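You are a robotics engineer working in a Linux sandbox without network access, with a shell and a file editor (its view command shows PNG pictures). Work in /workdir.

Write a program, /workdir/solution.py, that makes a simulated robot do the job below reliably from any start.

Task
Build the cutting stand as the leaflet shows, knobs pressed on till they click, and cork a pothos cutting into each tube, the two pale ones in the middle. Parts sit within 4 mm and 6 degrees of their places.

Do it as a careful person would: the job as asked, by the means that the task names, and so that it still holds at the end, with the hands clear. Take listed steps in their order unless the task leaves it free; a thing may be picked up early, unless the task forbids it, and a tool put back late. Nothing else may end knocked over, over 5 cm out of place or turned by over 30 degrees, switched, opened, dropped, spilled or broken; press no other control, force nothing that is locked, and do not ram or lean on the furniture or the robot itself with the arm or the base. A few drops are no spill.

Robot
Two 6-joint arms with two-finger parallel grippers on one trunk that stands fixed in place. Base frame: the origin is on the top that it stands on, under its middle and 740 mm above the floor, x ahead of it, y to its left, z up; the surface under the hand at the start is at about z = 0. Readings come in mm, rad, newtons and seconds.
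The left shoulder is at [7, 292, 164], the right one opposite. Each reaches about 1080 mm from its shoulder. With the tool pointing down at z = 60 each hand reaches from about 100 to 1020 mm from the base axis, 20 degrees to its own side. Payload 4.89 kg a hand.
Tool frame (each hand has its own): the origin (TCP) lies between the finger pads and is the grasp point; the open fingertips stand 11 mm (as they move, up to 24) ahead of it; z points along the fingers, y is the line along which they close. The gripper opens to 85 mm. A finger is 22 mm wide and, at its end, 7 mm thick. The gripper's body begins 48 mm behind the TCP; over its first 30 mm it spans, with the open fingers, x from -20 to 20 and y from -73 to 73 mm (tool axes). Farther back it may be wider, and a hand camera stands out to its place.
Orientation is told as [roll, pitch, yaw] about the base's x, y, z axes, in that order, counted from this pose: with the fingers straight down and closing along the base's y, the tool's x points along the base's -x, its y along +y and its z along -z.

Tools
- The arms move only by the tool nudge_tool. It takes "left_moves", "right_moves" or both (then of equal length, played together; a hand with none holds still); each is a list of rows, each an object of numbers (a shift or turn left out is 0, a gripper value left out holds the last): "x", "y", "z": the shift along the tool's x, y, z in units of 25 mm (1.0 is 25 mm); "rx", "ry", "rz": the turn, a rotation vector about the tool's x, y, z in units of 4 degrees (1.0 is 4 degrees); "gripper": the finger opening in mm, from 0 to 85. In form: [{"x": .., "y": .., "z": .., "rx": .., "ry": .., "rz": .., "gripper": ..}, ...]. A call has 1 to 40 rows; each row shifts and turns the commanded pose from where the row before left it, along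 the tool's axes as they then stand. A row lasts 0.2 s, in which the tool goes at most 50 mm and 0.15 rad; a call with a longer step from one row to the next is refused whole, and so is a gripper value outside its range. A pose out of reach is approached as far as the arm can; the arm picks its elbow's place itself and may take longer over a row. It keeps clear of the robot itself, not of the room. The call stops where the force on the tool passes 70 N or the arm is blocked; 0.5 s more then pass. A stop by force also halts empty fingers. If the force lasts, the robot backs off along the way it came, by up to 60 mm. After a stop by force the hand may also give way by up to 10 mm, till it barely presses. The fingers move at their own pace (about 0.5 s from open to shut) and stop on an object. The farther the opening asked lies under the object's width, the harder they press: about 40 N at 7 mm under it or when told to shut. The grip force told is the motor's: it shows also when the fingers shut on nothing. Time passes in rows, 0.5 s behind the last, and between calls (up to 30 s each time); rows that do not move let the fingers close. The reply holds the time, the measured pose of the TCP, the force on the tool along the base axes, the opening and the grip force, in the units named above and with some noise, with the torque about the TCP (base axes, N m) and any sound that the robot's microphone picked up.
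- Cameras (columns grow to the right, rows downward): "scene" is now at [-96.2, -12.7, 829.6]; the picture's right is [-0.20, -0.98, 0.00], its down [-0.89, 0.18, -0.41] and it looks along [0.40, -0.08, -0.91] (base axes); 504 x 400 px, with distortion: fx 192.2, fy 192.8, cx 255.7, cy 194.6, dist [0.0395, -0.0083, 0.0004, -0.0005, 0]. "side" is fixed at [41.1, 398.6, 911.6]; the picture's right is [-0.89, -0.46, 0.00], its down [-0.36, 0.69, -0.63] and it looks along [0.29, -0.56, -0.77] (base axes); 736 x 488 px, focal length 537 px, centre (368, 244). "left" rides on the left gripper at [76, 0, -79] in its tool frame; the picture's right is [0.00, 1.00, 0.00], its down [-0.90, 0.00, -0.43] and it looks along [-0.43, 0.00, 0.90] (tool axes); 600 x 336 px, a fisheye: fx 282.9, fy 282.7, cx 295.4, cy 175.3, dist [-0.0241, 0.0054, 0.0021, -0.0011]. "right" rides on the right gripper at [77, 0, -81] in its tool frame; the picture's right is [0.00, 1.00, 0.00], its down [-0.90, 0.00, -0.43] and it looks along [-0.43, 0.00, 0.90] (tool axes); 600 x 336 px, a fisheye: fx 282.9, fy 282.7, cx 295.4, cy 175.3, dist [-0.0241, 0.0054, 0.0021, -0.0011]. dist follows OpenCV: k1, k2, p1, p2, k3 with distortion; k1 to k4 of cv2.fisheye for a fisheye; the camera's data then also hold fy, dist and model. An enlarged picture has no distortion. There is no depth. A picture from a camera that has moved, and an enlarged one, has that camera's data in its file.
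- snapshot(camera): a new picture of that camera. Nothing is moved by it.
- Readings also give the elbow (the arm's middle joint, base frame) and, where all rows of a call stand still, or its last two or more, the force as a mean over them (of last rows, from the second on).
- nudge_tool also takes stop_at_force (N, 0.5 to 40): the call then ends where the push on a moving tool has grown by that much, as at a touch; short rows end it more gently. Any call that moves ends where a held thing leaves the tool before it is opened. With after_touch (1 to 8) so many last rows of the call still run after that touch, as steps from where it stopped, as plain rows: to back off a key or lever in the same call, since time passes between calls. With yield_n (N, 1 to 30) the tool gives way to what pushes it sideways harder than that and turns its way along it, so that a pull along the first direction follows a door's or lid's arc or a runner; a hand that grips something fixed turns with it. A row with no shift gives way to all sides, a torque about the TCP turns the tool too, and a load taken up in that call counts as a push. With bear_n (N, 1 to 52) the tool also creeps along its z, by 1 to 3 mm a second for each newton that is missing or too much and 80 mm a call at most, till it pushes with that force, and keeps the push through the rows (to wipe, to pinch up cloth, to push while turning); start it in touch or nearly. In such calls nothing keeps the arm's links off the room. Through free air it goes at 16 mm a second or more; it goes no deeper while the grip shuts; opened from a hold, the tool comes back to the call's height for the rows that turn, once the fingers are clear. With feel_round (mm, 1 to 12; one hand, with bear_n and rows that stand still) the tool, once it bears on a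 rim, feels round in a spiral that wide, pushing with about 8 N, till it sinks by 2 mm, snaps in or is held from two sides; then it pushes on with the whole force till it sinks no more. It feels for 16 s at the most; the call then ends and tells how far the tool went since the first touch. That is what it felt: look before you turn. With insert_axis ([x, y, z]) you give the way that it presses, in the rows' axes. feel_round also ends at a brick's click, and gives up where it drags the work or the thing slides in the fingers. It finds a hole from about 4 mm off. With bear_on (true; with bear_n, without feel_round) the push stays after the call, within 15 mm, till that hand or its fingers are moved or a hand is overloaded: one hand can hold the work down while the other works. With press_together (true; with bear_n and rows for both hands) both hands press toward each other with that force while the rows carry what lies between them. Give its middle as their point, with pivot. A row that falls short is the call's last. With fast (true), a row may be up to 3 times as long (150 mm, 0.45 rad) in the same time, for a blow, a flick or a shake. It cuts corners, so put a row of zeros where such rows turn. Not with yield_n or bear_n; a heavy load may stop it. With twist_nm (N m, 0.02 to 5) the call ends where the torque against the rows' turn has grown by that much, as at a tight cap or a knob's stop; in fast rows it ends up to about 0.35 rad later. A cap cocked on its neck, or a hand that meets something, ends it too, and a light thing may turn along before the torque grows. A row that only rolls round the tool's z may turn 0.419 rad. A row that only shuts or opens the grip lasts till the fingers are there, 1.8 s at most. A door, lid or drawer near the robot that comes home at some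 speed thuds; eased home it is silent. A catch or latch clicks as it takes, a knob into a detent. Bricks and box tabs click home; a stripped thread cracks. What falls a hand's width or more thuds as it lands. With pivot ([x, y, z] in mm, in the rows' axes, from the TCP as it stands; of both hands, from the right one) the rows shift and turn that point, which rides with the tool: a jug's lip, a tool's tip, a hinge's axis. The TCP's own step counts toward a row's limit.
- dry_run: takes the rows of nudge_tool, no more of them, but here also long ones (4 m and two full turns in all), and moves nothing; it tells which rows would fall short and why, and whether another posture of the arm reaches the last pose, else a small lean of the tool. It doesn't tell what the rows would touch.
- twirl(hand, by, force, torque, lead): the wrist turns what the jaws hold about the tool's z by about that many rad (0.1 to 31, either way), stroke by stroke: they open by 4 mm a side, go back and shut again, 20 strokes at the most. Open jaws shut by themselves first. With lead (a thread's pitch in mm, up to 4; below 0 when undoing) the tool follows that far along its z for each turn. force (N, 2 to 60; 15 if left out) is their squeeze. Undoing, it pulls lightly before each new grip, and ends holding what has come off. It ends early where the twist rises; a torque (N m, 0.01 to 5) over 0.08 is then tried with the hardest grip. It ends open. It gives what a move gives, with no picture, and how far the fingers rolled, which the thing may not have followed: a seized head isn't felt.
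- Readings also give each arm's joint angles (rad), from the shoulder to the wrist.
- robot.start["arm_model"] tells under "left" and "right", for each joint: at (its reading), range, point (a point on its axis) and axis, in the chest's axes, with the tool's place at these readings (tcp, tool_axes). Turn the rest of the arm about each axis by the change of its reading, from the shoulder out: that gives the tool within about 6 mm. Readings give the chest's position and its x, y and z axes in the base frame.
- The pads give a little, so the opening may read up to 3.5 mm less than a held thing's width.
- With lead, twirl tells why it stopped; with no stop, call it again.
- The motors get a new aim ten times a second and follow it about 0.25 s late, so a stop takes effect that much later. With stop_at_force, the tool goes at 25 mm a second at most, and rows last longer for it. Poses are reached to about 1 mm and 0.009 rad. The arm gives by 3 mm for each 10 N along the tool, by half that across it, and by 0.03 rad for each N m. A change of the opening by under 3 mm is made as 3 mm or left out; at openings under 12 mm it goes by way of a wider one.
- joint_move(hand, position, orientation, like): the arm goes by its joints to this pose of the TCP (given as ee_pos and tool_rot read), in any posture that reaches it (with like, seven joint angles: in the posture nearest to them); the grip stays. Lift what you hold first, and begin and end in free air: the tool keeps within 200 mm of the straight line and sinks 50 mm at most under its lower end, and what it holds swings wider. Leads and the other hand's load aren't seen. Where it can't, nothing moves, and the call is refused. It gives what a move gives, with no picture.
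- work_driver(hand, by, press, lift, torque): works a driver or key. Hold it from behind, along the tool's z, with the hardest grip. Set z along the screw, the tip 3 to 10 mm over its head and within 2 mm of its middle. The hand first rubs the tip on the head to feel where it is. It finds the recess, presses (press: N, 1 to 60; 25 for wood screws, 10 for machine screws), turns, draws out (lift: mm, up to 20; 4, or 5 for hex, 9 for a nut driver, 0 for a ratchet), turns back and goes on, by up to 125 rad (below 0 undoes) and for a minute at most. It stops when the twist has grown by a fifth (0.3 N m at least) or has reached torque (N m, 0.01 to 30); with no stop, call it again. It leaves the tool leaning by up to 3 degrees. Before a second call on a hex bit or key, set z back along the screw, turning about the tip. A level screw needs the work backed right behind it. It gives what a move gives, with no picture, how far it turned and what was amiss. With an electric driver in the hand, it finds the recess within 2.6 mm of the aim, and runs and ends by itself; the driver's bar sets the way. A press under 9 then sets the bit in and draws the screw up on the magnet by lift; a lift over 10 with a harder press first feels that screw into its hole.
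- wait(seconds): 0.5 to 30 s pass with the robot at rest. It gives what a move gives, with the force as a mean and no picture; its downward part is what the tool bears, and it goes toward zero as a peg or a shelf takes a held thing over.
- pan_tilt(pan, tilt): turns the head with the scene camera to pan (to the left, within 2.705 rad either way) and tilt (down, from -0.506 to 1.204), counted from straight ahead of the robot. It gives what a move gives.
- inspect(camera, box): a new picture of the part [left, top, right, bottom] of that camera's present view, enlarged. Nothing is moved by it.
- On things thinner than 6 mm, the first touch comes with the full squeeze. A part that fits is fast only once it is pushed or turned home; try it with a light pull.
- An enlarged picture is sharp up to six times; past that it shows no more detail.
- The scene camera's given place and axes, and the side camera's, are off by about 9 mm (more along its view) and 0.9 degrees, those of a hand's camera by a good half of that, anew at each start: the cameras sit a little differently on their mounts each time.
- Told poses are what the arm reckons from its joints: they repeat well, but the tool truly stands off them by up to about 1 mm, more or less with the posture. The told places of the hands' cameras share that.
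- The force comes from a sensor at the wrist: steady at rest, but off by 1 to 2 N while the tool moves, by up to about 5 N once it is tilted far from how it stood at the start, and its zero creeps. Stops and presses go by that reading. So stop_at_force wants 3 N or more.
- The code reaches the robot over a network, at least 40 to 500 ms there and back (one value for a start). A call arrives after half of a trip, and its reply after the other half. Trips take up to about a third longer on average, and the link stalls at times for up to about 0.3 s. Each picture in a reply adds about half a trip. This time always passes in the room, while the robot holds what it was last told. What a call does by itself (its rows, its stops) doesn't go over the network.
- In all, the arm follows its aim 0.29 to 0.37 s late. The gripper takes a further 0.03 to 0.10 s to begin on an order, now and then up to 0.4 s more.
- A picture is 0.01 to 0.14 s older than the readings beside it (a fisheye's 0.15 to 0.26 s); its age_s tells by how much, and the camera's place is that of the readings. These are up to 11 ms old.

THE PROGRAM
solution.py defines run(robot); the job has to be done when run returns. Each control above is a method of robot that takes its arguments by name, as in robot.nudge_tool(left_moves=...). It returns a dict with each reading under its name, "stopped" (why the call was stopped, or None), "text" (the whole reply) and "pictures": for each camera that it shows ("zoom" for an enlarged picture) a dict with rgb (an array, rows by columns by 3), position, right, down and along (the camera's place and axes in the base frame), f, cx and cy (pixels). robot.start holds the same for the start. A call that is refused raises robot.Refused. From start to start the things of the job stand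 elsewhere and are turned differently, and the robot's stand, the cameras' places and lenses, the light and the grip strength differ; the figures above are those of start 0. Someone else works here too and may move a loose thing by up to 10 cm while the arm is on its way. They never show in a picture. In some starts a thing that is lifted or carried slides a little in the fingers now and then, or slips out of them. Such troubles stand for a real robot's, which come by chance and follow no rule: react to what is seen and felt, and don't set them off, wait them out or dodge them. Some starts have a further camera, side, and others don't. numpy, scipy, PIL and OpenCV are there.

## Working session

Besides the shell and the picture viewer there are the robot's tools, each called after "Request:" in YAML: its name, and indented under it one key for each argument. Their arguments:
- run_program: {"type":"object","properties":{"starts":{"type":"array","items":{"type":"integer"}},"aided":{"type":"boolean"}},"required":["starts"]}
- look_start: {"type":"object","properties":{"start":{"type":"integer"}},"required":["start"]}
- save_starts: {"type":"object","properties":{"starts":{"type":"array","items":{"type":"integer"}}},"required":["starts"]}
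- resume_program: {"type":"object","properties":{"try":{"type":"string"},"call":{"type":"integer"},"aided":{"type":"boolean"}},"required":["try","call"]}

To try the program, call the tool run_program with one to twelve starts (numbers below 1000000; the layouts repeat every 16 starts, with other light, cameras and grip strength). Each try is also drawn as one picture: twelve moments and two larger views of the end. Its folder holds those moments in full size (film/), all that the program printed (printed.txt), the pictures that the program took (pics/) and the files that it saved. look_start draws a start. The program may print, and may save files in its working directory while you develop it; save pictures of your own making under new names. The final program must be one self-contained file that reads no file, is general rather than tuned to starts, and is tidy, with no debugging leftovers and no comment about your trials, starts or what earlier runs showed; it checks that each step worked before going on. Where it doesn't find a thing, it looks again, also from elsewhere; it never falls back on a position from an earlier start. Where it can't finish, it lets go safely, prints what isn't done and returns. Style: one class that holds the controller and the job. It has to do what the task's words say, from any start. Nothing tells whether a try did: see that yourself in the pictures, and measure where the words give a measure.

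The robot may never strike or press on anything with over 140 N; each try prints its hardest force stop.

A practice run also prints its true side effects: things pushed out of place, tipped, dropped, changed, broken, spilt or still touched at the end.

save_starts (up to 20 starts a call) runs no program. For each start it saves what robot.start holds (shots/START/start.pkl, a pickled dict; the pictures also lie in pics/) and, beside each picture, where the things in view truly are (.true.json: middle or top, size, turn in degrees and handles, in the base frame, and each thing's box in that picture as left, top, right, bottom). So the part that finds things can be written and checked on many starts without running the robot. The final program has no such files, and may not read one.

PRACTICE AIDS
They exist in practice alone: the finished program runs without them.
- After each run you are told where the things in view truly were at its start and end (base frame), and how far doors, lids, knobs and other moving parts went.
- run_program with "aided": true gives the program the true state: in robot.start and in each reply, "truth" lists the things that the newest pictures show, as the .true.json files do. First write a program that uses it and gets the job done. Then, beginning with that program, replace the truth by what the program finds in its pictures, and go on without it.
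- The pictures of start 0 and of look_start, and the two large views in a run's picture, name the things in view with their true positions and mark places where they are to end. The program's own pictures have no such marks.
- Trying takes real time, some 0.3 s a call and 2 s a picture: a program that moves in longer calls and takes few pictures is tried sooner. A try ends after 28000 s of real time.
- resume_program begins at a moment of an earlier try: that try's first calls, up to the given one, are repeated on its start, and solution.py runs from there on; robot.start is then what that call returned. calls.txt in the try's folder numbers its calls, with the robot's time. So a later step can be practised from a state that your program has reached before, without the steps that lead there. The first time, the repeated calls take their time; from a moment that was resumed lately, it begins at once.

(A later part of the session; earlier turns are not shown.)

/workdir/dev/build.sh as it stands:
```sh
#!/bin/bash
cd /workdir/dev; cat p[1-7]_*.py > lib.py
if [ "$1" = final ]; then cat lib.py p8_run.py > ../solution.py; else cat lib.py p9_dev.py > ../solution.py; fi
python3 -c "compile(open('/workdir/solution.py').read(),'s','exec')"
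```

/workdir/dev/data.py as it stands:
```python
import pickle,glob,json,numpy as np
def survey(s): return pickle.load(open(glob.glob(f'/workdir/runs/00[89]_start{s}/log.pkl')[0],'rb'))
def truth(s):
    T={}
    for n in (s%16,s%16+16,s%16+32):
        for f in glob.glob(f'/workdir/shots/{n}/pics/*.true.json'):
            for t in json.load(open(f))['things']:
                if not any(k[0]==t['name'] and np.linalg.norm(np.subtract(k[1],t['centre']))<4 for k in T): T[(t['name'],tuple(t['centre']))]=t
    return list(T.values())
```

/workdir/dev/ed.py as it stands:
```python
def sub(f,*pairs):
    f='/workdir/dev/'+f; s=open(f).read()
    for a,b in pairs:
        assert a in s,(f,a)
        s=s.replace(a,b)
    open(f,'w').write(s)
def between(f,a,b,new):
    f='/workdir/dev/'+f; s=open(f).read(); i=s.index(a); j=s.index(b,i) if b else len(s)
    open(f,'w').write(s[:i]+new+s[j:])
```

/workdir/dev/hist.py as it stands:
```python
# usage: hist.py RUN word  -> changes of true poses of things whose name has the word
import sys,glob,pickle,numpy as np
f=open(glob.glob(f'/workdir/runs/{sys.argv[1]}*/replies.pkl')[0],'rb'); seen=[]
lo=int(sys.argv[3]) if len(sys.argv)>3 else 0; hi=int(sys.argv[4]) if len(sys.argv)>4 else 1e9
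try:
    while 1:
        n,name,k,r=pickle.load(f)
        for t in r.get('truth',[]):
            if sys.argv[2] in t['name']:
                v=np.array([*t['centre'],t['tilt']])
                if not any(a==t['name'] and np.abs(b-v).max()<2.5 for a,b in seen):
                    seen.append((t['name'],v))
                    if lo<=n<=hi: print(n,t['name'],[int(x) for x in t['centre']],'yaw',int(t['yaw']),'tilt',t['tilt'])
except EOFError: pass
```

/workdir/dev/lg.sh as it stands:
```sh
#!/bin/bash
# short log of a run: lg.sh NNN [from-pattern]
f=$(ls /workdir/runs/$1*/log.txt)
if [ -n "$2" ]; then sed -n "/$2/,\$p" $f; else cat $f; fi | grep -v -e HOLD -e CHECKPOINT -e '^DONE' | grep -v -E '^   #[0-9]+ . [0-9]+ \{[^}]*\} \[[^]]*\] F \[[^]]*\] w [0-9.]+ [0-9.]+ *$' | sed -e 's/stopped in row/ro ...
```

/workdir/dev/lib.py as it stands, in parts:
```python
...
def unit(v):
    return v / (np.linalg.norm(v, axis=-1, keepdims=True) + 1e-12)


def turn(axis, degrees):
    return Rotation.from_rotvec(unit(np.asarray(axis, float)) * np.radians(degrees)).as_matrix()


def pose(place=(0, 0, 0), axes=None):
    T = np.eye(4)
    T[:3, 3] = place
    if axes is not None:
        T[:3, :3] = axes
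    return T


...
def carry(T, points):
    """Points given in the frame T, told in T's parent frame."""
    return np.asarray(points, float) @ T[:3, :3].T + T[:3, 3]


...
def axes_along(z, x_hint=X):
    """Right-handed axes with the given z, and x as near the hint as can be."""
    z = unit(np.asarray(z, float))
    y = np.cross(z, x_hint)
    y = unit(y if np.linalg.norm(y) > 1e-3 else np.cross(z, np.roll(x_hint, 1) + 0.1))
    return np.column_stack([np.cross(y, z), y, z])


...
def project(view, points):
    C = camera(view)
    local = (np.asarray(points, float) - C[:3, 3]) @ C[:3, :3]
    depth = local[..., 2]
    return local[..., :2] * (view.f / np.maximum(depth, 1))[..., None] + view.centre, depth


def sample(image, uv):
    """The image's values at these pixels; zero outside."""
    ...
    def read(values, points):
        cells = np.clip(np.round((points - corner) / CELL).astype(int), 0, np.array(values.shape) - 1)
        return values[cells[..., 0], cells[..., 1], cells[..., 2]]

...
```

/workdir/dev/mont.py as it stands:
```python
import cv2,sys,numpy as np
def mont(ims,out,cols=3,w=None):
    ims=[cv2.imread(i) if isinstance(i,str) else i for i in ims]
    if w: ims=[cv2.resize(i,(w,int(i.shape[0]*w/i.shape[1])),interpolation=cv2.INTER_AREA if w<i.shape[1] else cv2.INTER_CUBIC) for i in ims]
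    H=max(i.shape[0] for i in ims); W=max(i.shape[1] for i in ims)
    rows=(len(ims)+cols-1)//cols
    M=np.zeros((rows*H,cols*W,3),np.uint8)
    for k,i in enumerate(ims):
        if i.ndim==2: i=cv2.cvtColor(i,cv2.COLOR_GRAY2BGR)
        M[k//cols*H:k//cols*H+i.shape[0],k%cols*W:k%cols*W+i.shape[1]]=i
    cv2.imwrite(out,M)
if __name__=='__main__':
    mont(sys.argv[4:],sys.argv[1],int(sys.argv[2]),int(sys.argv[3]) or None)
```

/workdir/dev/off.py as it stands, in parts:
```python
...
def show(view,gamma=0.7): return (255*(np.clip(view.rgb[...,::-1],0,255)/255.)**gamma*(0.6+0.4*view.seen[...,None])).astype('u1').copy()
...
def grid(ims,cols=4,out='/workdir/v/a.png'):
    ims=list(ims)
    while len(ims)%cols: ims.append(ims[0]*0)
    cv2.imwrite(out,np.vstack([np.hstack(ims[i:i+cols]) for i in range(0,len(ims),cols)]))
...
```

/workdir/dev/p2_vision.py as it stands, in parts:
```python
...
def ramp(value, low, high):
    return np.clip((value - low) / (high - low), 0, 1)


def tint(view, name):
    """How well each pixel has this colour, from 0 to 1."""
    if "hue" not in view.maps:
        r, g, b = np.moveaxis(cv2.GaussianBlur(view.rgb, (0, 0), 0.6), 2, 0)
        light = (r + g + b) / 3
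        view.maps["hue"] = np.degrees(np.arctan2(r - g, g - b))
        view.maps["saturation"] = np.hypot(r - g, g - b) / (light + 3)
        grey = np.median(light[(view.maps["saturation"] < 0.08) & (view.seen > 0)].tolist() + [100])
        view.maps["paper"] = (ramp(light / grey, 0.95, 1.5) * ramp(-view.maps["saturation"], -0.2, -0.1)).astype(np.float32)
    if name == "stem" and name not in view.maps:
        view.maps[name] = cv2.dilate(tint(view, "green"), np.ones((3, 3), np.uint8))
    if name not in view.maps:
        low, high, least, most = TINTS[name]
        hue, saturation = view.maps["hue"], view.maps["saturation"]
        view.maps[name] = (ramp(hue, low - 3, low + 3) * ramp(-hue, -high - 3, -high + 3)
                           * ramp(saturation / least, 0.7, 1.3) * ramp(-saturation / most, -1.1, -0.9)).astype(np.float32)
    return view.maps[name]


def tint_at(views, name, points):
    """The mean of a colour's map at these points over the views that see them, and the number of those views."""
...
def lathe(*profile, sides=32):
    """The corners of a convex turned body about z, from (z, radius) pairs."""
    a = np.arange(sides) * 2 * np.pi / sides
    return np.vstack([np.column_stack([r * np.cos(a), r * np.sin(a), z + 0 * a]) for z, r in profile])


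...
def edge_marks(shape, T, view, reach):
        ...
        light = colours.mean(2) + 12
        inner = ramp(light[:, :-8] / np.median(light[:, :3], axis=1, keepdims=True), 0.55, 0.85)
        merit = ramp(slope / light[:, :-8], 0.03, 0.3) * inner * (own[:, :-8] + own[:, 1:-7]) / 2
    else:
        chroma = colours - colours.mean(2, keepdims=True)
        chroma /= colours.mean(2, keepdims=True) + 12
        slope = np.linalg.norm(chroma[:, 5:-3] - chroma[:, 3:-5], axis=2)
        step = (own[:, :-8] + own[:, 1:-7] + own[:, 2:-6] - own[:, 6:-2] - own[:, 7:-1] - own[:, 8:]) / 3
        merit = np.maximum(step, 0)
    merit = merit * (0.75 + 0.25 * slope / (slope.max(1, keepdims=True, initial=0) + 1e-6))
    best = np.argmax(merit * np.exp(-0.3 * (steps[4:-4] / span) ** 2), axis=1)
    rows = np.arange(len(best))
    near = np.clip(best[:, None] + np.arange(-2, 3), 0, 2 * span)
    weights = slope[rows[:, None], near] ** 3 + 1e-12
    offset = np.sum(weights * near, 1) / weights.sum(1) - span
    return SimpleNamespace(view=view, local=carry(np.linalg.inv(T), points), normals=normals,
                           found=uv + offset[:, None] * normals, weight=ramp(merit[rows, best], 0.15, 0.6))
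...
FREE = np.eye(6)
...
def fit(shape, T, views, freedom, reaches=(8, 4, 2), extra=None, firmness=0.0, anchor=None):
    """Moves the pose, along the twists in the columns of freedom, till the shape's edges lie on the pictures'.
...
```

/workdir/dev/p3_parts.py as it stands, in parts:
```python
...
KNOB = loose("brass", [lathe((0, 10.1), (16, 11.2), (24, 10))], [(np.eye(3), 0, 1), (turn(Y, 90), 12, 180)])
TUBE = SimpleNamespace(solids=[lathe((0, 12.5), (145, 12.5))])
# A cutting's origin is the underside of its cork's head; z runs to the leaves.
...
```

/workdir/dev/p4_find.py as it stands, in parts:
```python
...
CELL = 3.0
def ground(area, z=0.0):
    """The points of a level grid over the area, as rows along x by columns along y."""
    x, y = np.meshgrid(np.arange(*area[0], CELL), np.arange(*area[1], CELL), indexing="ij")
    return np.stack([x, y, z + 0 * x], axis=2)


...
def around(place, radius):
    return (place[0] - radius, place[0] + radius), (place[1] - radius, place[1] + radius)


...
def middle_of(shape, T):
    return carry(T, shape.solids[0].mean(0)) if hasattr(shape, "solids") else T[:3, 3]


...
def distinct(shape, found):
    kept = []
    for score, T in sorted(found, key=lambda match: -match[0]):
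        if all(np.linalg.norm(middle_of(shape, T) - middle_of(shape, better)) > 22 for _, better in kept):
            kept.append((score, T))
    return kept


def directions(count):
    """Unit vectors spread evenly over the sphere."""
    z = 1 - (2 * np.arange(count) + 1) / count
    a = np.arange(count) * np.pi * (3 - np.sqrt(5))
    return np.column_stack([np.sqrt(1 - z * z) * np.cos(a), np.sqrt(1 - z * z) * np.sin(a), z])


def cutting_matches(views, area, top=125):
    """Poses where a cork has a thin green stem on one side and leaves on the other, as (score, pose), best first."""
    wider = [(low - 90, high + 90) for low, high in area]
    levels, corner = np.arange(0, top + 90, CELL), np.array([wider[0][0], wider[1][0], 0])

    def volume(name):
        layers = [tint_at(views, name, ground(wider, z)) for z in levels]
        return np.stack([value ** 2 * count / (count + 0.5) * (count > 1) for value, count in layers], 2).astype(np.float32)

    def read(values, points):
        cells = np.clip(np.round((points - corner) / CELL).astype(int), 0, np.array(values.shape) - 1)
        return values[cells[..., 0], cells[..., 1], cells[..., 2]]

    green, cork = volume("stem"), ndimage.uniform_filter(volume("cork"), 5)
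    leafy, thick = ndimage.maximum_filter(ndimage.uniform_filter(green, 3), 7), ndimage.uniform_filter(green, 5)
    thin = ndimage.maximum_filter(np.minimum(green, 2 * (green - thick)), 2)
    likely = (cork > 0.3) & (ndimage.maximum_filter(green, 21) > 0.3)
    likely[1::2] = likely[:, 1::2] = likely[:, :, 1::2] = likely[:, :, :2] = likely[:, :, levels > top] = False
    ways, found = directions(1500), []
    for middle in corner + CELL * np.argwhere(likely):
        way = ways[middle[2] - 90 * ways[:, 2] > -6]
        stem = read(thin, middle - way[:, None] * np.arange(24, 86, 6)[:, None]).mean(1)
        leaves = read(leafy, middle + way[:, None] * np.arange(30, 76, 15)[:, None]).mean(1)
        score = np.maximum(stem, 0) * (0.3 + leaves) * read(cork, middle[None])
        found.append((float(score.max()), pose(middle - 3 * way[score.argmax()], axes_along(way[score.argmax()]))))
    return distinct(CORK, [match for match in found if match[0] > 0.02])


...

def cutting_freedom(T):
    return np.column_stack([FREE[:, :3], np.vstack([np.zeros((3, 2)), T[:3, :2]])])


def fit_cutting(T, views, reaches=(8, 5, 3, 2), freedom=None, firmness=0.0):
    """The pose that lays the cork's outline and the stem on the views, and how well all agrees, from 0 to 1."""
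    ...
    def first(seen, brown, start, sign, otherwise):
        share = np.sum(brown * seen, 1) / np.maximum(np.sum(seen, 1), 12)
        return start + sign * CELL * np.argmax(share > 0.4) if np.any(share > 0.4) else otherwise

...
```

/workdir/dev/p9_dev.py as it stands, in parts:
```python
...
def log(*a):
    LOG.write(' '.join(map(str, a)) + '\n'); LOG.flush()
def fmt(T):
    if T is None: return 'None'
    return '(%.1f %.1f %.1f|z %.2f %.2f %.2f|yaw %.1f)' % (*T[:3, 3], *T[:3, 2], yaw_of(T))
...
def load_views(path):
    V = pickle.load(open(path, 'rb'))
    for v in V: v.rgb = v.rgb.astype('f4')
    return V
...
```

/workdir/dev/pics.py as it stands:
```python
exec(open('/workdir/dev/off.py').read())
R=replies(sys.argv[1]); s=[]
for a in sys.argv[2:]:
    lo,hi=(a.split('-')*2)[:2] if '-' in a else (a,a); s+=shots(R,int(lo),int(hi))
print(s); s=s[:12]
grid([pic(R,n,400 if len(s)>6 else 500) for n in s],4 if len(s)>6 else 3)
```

```bash
cd /workdir && W=330 dev/lg.sh 028; python3 dev/hist.py 028 glass; python3 dev/pics.py 028 280-320
```

```text
  reach tube 2 left w 25 47 tilt 0 (434.9 343.1 157.0|z 0.00 0.00 -1.00|yaw 133.1) score 4.0 [ 0.  0. 60.]
  in place 0.82
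True
True
   #241 l 1 {} [434.3, 194.4, 306.5] F [-0.1, -0.3, -0.4] w 46.8 0.0 heard: thud
 angles: [-0.105, -0.45, 0.0, 1.25, 0.799, 1.567, -0.005] right_elbow: [-122.9, -394.1, 547.1] left joints allow a turn about the tool's z of: [2.443, -3.491] chest position: [-0.0, 0.1, 164.0] chest axes: [[1.0, 0.0, 0.0], [0.0, 1.0, 0.0], [0.0, 0.0, 1.0]] head pan, tilt: [0.059, 1.127] heard: thud
  FORGET tube 2 [435. 343. 157.]
  reach tube 3 left w 25 47 tilt 0 (378.9 345.0 157.0|z 0.00 0.00 -1.00|yaw 133.1) score 4.0 [ 0.  0. 60.]
  in place 0.86
True
True
   #254 l 1 {} [258.4, 46.0, 277.4] F [0.7, -0.4, -0.5] w 47.6 0.1 heard: thud
 angles: [-0.105, -0.45, 0.0, 1.25, 0.799, 1.567, -0.005] right_elbow: [-122.8, -394.1, 546.9] left joints allow a turn about the tool's z of: [2.967, -2.967] chest position: [-0.0, 0.1, 164.0] chest axes: [[1.0, 0.0, 0.0], [0.0, 1.0, 0.0], [0.0, 0.0, 1.0]] head pan, tilt: [0.059, 1.127] heard: thud
  FORGET tube 3 [379. 345. 157.]
  reach tube 4 left w 25 47 tilt 0 (323.0 346.8 157.0|z 0.00 0.00 -1.00|yaw 133.1) score 4.0 [ 0.  0. 60.]
  in place 0.91
True
True
 right_joint angles: [-0.105, -0.45, 0.0, 1.25, 0.799, 1.567, -0.005] right_elbow: [-122.9, -394.0, 547.0] left joints allow a turn about the tool's z of: [2.094, -4.014] chest position: [-0.0, 0.1, 164.0] chest axes: [[1.0, 0.0, 0.0], [0.0, 1.0, 0.0], [0.0, 0.0, 1.0]] head pan, tilt: [0.059, 1.127]
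  FORGET tube 4 [323. 347. 157.]
  reach tube 5 left w 25 47 tilt 0 (267.0 348.6 157.0|z 0.00 0.00 -1.00|yaw 88.1) score 4.0 [ 0.  0. 45.]
  in place 0.92
True
 right_joint angles: [-0.105, -0.45, 0.0, 1.25, 0.799, 1.567, -0.005] right_elbow: [-124.0, -394.1, 546.9] left joints allow a turn about the tool's z of: [1.047, -4.887] chest position: [-0.0, 0.1, 164.0] chest axes: [[1.0, 0.0, 0.0], [0.0, 1.0, 0.0], [0.0, 0.0, 1.0]] head pan, tilt: [0.059, 1.127]
  FORGET tube 5 [267. 349. 157.]
real 106
234 glass tube [266, 348, 79] yaw 88 tilt 0
234 glass tube [322, 347, 79] yaw 88 tilt 0
234 glass tube [378, 345, 79] yaw 88 tilt 0
234 glass tube [434, 343, 79] yaw 88 tilt 0
239 glass tube [434, 343, 138] yaw 88 tilt 0
240 glass tube [434, 194, 228] yaw 88 tilt 0
241 glass tube [433, 194, 73] yaw 88 tilt 0
252 glass tube [378, 345, 139] yaw 88 tilt 0
253 glass tube [258, 46, 200] yaw 88 tilt 0
254 glass tube [259, 47, 73] yaw 88 tilt 1
265 glass tube [322, 347, 139] yaw 88 tilt 0
266 glass tube [322, 322, 169] yaw 88 tilt 0
267 glass tube [322, 321, 115] yaw 88 tilt 0
278 glass tube [266, 348, 124] yaw 88 tilt 0
289 glass tube [282, 0, 58] yaw 87 tilt 44
290 glass tube [284, -19, 38] yaw 81 tilt 66
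291 glass tube [143, -52, 13] yaw 7 tilt 90
301 glass tube [273, 357, 79] yaw 86 tilt 6
301 glass tube [325, 325, 115] yaw 87 tilt 0
303 glass tube [336, 274, 99] yaw 86 tilt 45
[283, 286, 288, 290, 292, 294, 296, 298, 300, 302, 304, 306, 308]
```

View /workdir/v/a.png

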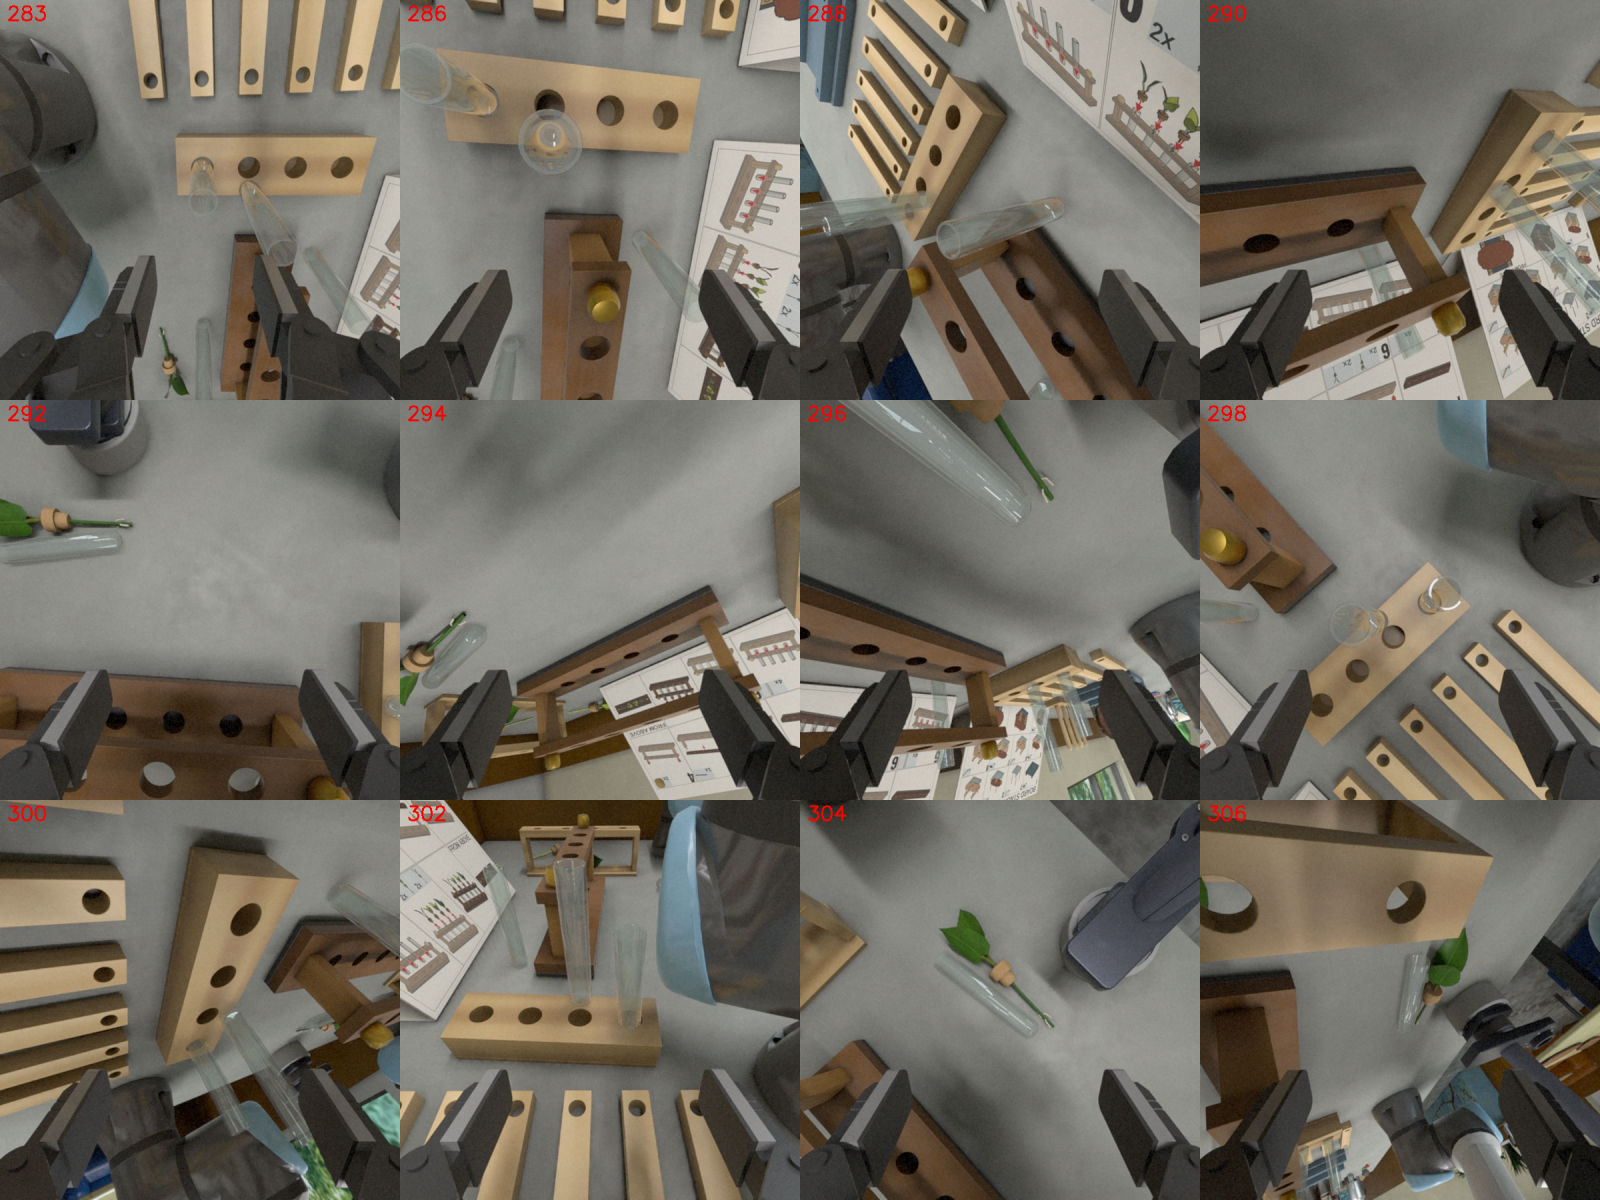

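```bash
cd /workdir; cat > /tmp/a.py <<'EOF'
exec(open('/workdir/dev/off.py').read())
V=load_views('/workdir/runs/028_start4/views_tubes.pkl')
ims=[]
for v in [V[i] for i in (0,1,3,4,5,7,8,9)]:
    rgb=cv2.GaussianBlur(v.rgb,(0,0),1.2); r,g,b=np.moveaxis(rgb,2,0); l=(r+g+b)/3
    c=(g-r)/(l+10)
    im=np.clip(128+c*1500,0,255).astype('u1')
    ims.append(cv2.resize(cv2.cvtColor(im,cv2.COLOR_GRAY2BGR),(400,400),interpolation=cv2.INTER_AREA))
grid(ims,4)
v=V[9]; 
for p in ((255,305),(200,400),(300,100),(100,200)): print(v.rgb[p[1]-3:p[1]+4,p[0]-3:p[0]+4].mean((0,1)))
EOF
python3 /tmp/a.py
```

```text
[116.66327  117.029335 119.05995 ]
[66.8227  66.77296 67.50446]
[107.72194  109.76403  110.269135]
[86.7602   87.505104 88.03444 ]
```

View /workdir/v/a.png

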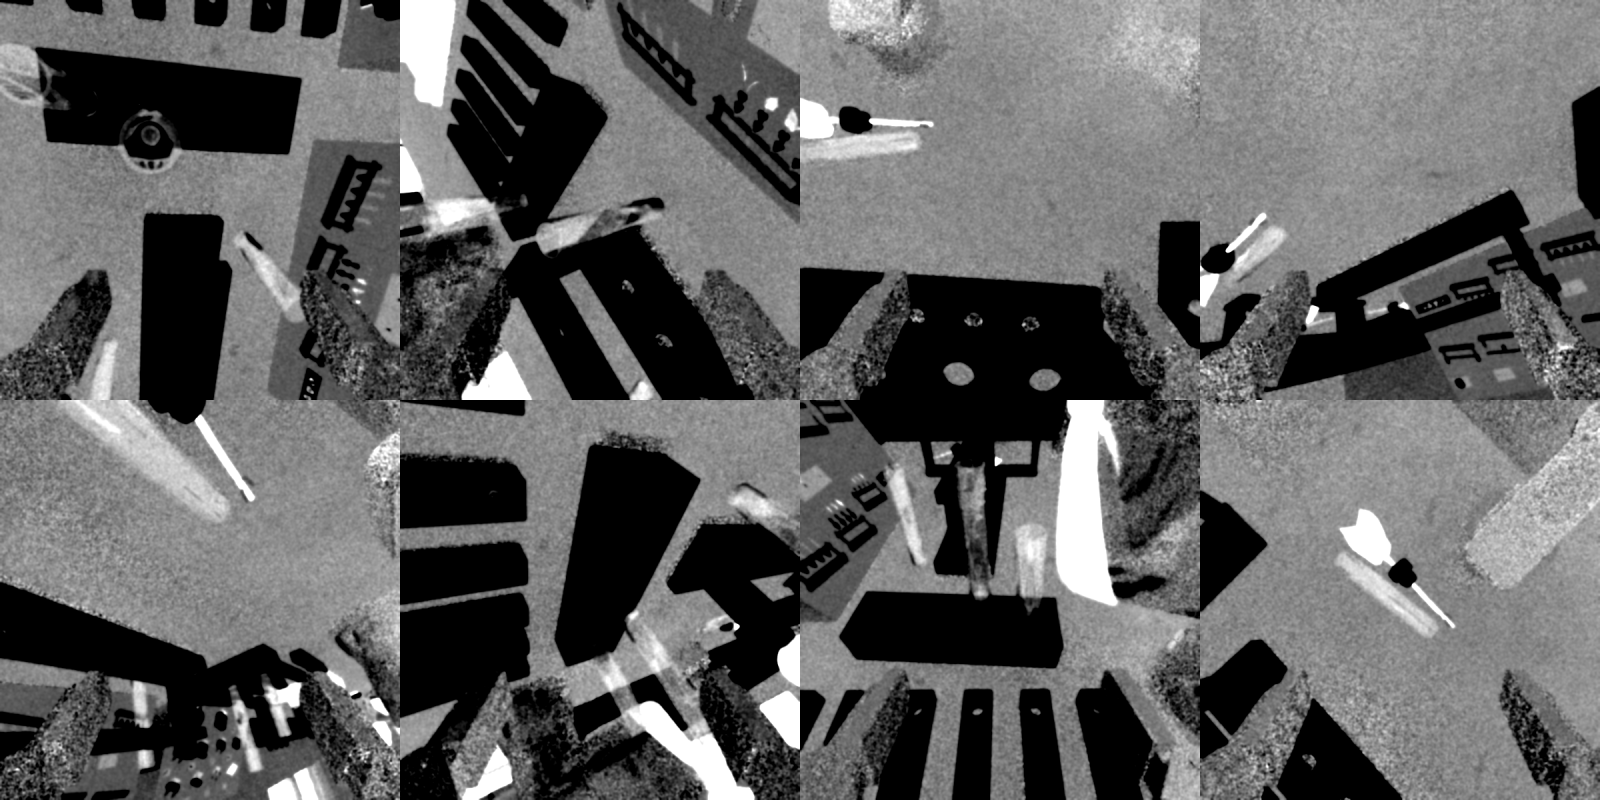

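```bash
cd /workdir && cat > /tmp/a.py <<'EOF'
exec(open('/workdir/dev/off.py').read())
V=load_views('/workdir/runs/028_start4/views_tubes.pkl')
def cm(v):
    r,g,b=np.moveaxis(cv2.GaussianBlur(v.rgb,(0,0),1.2),2,0); l=(r+g+b)/3
    return (g-r)/(l+10),(g-b)/(l+10),l
for k,T in ((0,pose((434,194,0))),(8,pose((434,194,0))),(1,pose((322,321,42))),(7,pose((322,321,42))),(6,pose((266,348,6))),(9,pose((143,-52,13),turn(Z,60)@turn(Y,90))@pose(-72*Z))):
    v=V[k]; c,d,l=cm(v); P=carry(T,np.outer(np.arange(15,140,12),Z)); uv,dep=project(v,P); n=unit(uv[-1]-uv[0])[::-1]*(1,-1)
    print(k)
    for off in (-19,0,19):
        q=uv+off*n*(v.f/dep)[:,None]; print(off,(sample(c,q)*100).round().astype(int),(sample(d,q)*100).round().astype(int))
im=show(V[5]); im2=show(V[9]); 
cv2.imwrite('/workdir/v/a.png',np.hstack([cv2.resize(im[:300,:400],(800,600)),cv2.resize(im2[200:400,170:400],(690,600))]))
EOF
python3 /tmp/a.py
```

```text
0
-19 [1 1 1 1 0 1 0 1 1 1 0] [ 1  2  2  2  1  1 -1  0  1  0  0]
0 [5 4 4 4 6 7 7 6 3 1 5] [0 2 4 3 3 2 2 3 4 5 3]
19 [-1  1  0  1  0  0  1  1 -2 -4 -7] [ 1  1  1  2  0 -1  0 -1  1  1  3]
8
-19 [ 1  1  1  0  1  0  1  0 -1  1  1] [0 1 1 0 0 0 1 1 0 0 1]
0 [6 6 7 7 7 2 3 6 7 7 7] [3 3 2 2 4 5 5 3 3 3 3]
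19 [  1   1   1   1   1   1  -3  -3  -3  -3 -15] [ 2  0  0  0  1  1  0  0  0  1 23]
1
-19 [-34 -22 -21 -24 -10   1   1   2   2   0 -48] [45 26 23 28 12  0 -1 -1 -1  2 59]
0 [-6 -8 -7  2  7  6  8  8  7 -1 -3] [14 17 21  8  5  5  3  3  3  5  8]
19 [-22 -19 -14   3  -1   1   3   4   5   3  -2] [25 23 22  4  6  5  2  3  3 -1  3]
7
-19 [-23   2   1   2   1 -54 -55 -57 -32   6  20] [26  1  0 -1 -1 34 46 46 26 -2 -7]
0 [ 1  2  4  5  6  3 -2  0  4  0  6] [8 9 7 6 3 4 5 3 2 5 5]
19 [  1   2   2   2   1  -3   2  -3  -9 -13  -9] [-1 -1  0 -1  0 -1 -9 -3 10 10  9]
6
-19 [-16 -16 -16 -17 -18 -18 -17 -18 -18 -19 -17] [16 17 17 17 16 17 19 18 18 18 16]
0 [-12 -11  -7  -1  -4 -18 -25 -26 -21 -18 -17] [13 13  8  2  6 22 31 30 26 22 20]
19 [-17 -17 -17 -17 -17 -16 -16 -17 -16 -16 -15] [16 16 16 15 15 15 16 16 15 16 16]
9
-19 [27  2  6  6  4  0  0  0  1  0  1] [42  0 -2 -2 -1 -1 -2 -2  0 -1 -1]
0 [62 61  1  2  6  5  5  1  1  0  1] [102 100  -1   1  -6  -3   0  -1  -1  -2  -1]
19 [  3   1 -21 -31 -17   0   6   4   6   1   1] [ 2 -2 29 31 14 -1 -1 -3 -1 -1  0]
```

View /workdir/v/a.png

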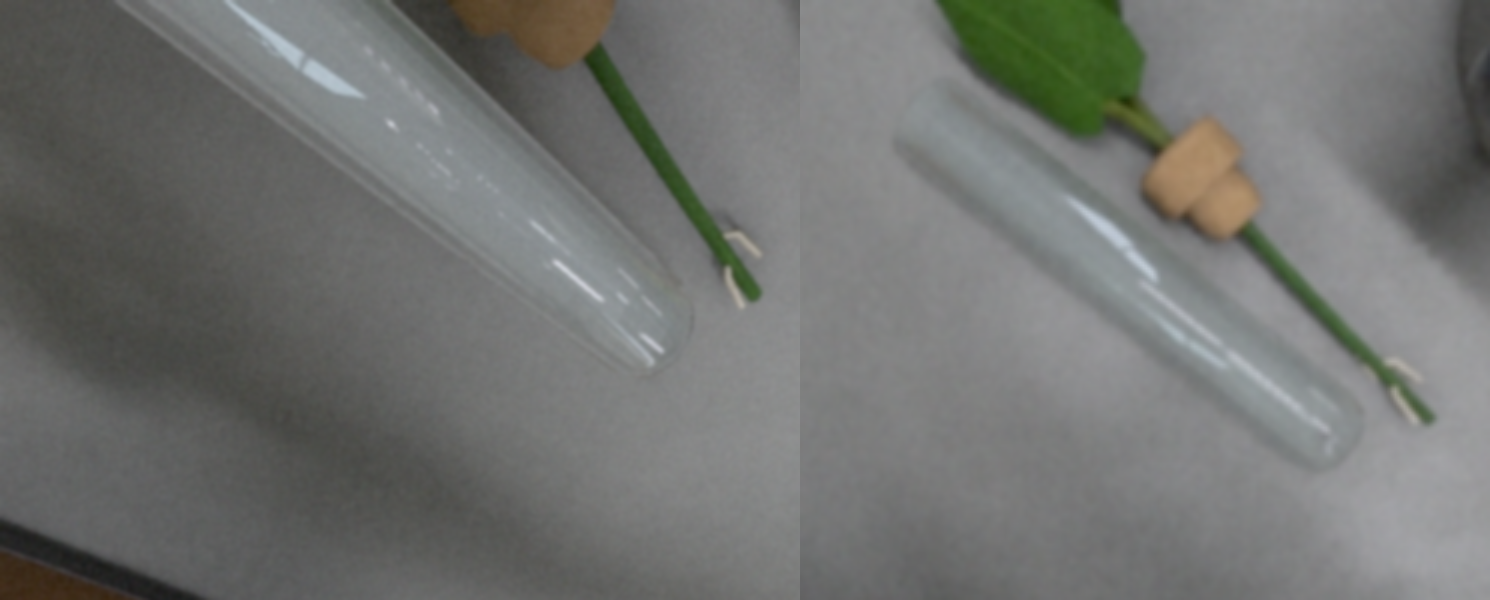

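```bash
cd /workdir && cat > /tmp/e.py <<'EOF'
exec(open('/workdir/dev/ed.py').read())
sub('p2_vision.py',('''    if name not in view.maps:
        low, high, least, most''','''    if name in ("glass", "glaze") and name not in view.maps:
        view.maps.update(glass_maps(view))
    if name not in view.maps:
        low, high, least, most'''),
('''def tint(view, name):''','''def glass_maps(view):
    """Glass makes what lies behind it a little greener: a map of where that shows, and one that steps up at its edges."""
    r, g, b = np.moveaxis(cv2.GaussianBlur(view.rgb, (0, 0), 1.2), 2, 0)
    green, yellow = (g - r) / (g + 10), (g - b) / (g + 10)
    green -= np.median(np.append(green[(np.hypot(green, yellow) < 0.04) & (view.seen > 0)], 0))
    on_grey = ramp(green, 0.015, 0.035) * ramp(-green, -0.14, -0.1) * ramp(-np.abs(yellow - 0.02), -0.1, -0.06)
    on_wood = ramp(-green, 0.04, 0.06) * ramp(green, -0.17, -0.12)
    return {"glass": np.float32(on_grey + 0.4 * on_wood), "glaze": np.float32(0.6 * np.arcsinh(np.minimum(green, 0.07) / 0.04))}


def tint(view, name):'''),
('merit = np.maximum(step, 0)','merit = np.clip(step, 0, 1)'))
sub('p3_parts.py',('TUBE = SimpleNamespace(solids=[lathe((0, 12.5), (145, 12.5))])','TUBE = SimpleNamespace(tint="glaze", solids=[lathe((0, 6.5), (2, 10.5), (7, 12.5), (145, 12.5))])'))
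sub('p4_find.py',('''def cutting_matches(''','''def read(volume, corner, spacing, points):
    """The values of a grid of cubes at these points."""
    cells = np.clip(np.round((points - corner) / spacing).astype(int), 0, np.array(volume.shape) - 1)
    return volume[cells[..., 0], cells[..., 1], cells[..., 2]]


def rod_freedom(T):
    return np.column_stack([FREE[:, :3], np.vstack([np.zeros((3, 2)), T[:3, :2]])])


def fit_tube(T, views, firmness=1.0):
    """The pose that lays the tube's outline on the views, with its open end where it fits better, and the agreement."""
    T, _ = fit(TUBE, T, views, rod_freedom(T), (10, 6, 4), firmness=firmness)
    ends = [T, T @ pose(145 * Z, turn(X, 180))]
    fits = [fit(TUBE, T, views, rod_freedom(T), (4, 3, 2), firmness=firmness) for T in ends]
    log('    tube ends', [(round(s, 3), fmt(T)) for T, s in fits])
    return max(fits, key=lambda found: found[1] + 0.2 * found[0][2, 2])


def tube_matches(views, area):
    """Poses of a rod of glass with none round it, in any attitude, as (score, pose), best first."""
    wider, spacing = [(low - 80, high + 80) for low, high in area], 2 * CELL
    layers = [tint_at(views, "glass", ground(wider, z)[::2, ::2]) for z in np.arange(0, 290, spacing)]
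    glass = ndimage.uniform_filter(np.stack([value ** 2 * count / (count + 1) * (count > 1) for value, count in layers], 2), 2)
    glass -= 0.8 * ndimage.uniform_filter(glass, 9)
    corner, ways, found = np.array([wider[0][0], wider[1][0], 0]) - CELL, directions(1200)[:610], []
    for cell in np.argsort(-glass, axis=None)[:3000:2]:
        middle = corner + spacing * np.array(np.unravel_index(cell, glass.shape))
        way = ways[middle[2] - 72 * ways[:, 2] > -8]
        score = np.sqrt(np.maximum(read(glass, corner, spacing, middle + way[:, None] * np.arange(-66, 67, 11)[:, None]), 0)).mean(1)
        if len(way):
            found.append((float(score.max()), pose(middle, axes_along(way[score.argmax()])) @ pose(-72.5 * Z)))
    return distinct(TUBE, found)


def cutting_matches('''),
('''    def read(values, points):
        cells = np.clip(np.round((points - corner) / CELL).astype(int), 0, np.array(values.shape) - 1)
        return values[cells[..., 0], cells[..., 1], cells[..., 2]]

''',''),('read(thin, middle','read(thin, corner, CELL, middle'),('read(leafy, middle','read(leafy, corner, CELL, middle'),('read(cork, middle','read(cork, corner, CELL, middle'),
('''def cutting_freedom(T):
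    return np.column_stack([FREE[:, :3], np.vstack([np.zeros((3, 2)), T[:3, :2]])])


''',''),('cutting_freedom','rod_freedom'),
('return carry(T, shape.solids[0].mean(0)) if','return carry(T, (shape.solids[0].min(0) + shape.solids[0].max(0)) / 2) if'))
EOF
python3 /tmp/e.py && dev/build.sh && cat > /tmp/a.py <<'EOF'
exec(open('/workdir/dev/off.py').read())
V=load_views('/workdir/runs/028_start4/views_tubes.pkl')
for idx,c in (((0,1,2),(380,230)),((3,4,5),(230,120)),((6,7,8),(300,340)),((9,10,11),(150,-20)),(range(12),(250,100))):
    views=[V[i] for i in idx]; t=time.time()
    M=tube_matches(views,around(c,200))[:6]; print(idx,time.time()-t)
    for s,T in M:
        LOG=open('/dev/null','w'); F,sh=fit_tube(T,views); LOG=sys.stdout
        print('  ',round(s,2),np.round(middle_of(TUBE,T)),np.round(T[:3,2],2),'->',round(sh,2),np.round(middle_of(TUBE,F)),np.round(F[:3,2],2))
EOF
python3 /tmp/a.py
```

```text
(0, 1, 2) 2.2174346446990967
   0.5 [247. 367.  93.] [ 0.38 -0.22  0.9 ] -> 0.33 [245. 362.  96.] [ 0.34 -0.22  0.92]
   0.47 [421. 205. 111.] [ 0.66 -0.36  0.66] -> 0.25 [415. 213. 105.] [ 0.64 -0.36  0.68]
   0.47 [235. 373.  75.] [ 0.47 -0.19  0.86] -> 0.31 [231. 372.  79.] [ 0.38 -0.22  0.9 ]
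   0.47 [433. 199.  81.] [0.04 0.   1.  ] -> 0.5 [431. 195.  73.] [0.14 0.02 0.99]
   0.45 [259. 361. 129.] [ 0.38 -0.22  0.9 ] -> 0.37 [256. 353. 127.] [ 0.29 -0.21  0.93]
   0.44 [397. 211.  99.] [ 0.73 -0.28  0.62] -> 0.21 [390. 215.  89.] [ 0.66 -0.27  0.7 ]
(3, 4, 5) 1.8850769996643066
   0.67 [145. -49.   9.] [-0.12  0.99  0.01] -> 0.46 [144. -58.  12.] [-0.07  1.    0.04]
   0.6 [139. -25.   9.] [-0.15  0.98  0.16] -> 0.33 [138. -26.  13.] [-0.15  0.99  0.07]
   0.59 [145. -73.   9.] [-0.15  0.98  0.16] -> 0.43 [145. -69.  10.] [-0.09  0.99  0.05]
   0.52 [133.  -7.  21.] [-0.18  0.94  0.3 ] -> 0.28 [135. -10.  15.] [-0.15  0.99  0.08]
   0.48 [145. -97.   3.] [-0.07  0.99  0.1 ] -> 0.45 [147. -96.   8.] [-0.09  0.99  0.11]
   0.44 [ 43. 293.  27.] [ 0.09 -0.93  0.37] -> 0.05 [ 45. 293.  31.] [ 0.1  -0.92  0.38]
(6, 7, 8) 1.938291072845459
   0.48 [425. 207.  69.] [-0.2   0.34  0.92] -> 0.36 [429. 203.  75.] [-0.05  0.22  0.98]
   0.47 [149. 291.  39.] [0.7  0.48 0.53] -> 0.19 [153. 287.  37.] [0.73 0.46 0.5 ]
   0.43 [419. 213.  93.] [-0.38  0.37  0.85] -> 0.22 [418. 208.  98.] [-0.33  0.35  0.88]
   0.42 [443. 183.  51.] [-0.4   0.55  0.74] -> 0.17 [440. 179.  49.] [-0.39  0.5   0.77]
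   0.42 [203. 315.  75.] [0.88 0.38 0.27] -> 0.22 [203. 318.  70.] [0.87 0.43 0.24]
   0.42 [167. 309.  51.] [0.83 0.45 0.32] -> 0.19 [173. 305.  55.] [0.86 0.38 0.35]
(9, 10, 11) 2.3084943294525146
   0.58 [143. -39.  15.] [0.01 1.   0.04] -> 0.58 [142. -38.  15.] [-0.1   0.99  0.06]
   0.55 [137. -57.   3.] [-0.07  0.99  0.1 ] -> 0.68 [144. -55.  12.] [ 0.09 -0.99 -0.12]
   0.5 [149. -57.  27.] [ 0.19 -0.96  0.18] -> 0.71 [144. -54.  16.] [-0.13  0.99 -0.01]
   0.49 [143. -15.  21.] [-0.12  0.99  0.01] -> 0.47 [139. -17.  15.] [-0.12  0.99 -0.  ]
   0.49 [155. -33.  33.] [ 0.44 -0.7   0.56] -> 0.36 [152. -33.  29.] [ 0.48 -0.74  0.48]
   0.48 [137. -27.  -3.] [0.01 1.   0.04] -> 0.41 [139. -29.  13.] [0.02 0.98 0.19]
range(0, 12) 2.280808448791504
   0.7 [147. -51.   9.] [-0.07  0.99  0.1 ] -> 0.53 [144. -56.  13.] [-0.08  0.99  0.09]
   0.64 [147. -75.   9.] [-0.12  0.99  0.01] -> 0.48 [145. -73.  11.] [-0.1   0.99  0.05]
   0.61 [141. -27.  15.] [-0.15  0.98  0.16] -> 0.44 [141. -29.  14.] [-0.09  0.99  0.07]
   0.6 [435. 195.  75.] [0.04 0.   1.  ] -> 0.5 [433. 192.  73.] [0.02 0.03 1.  ]
   0.51 [147. -99.   9.] [0.01 1.   0.04] -> 0.49 [147. -98.   9.] [ 0.09 -0.99 -0.08]
   0.49 [135.  -3.  15.] [-0.18  0.94  0.3 ] -> 0.36 [139.  -6.  16.] [-0.08  0.99  0.08]
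```

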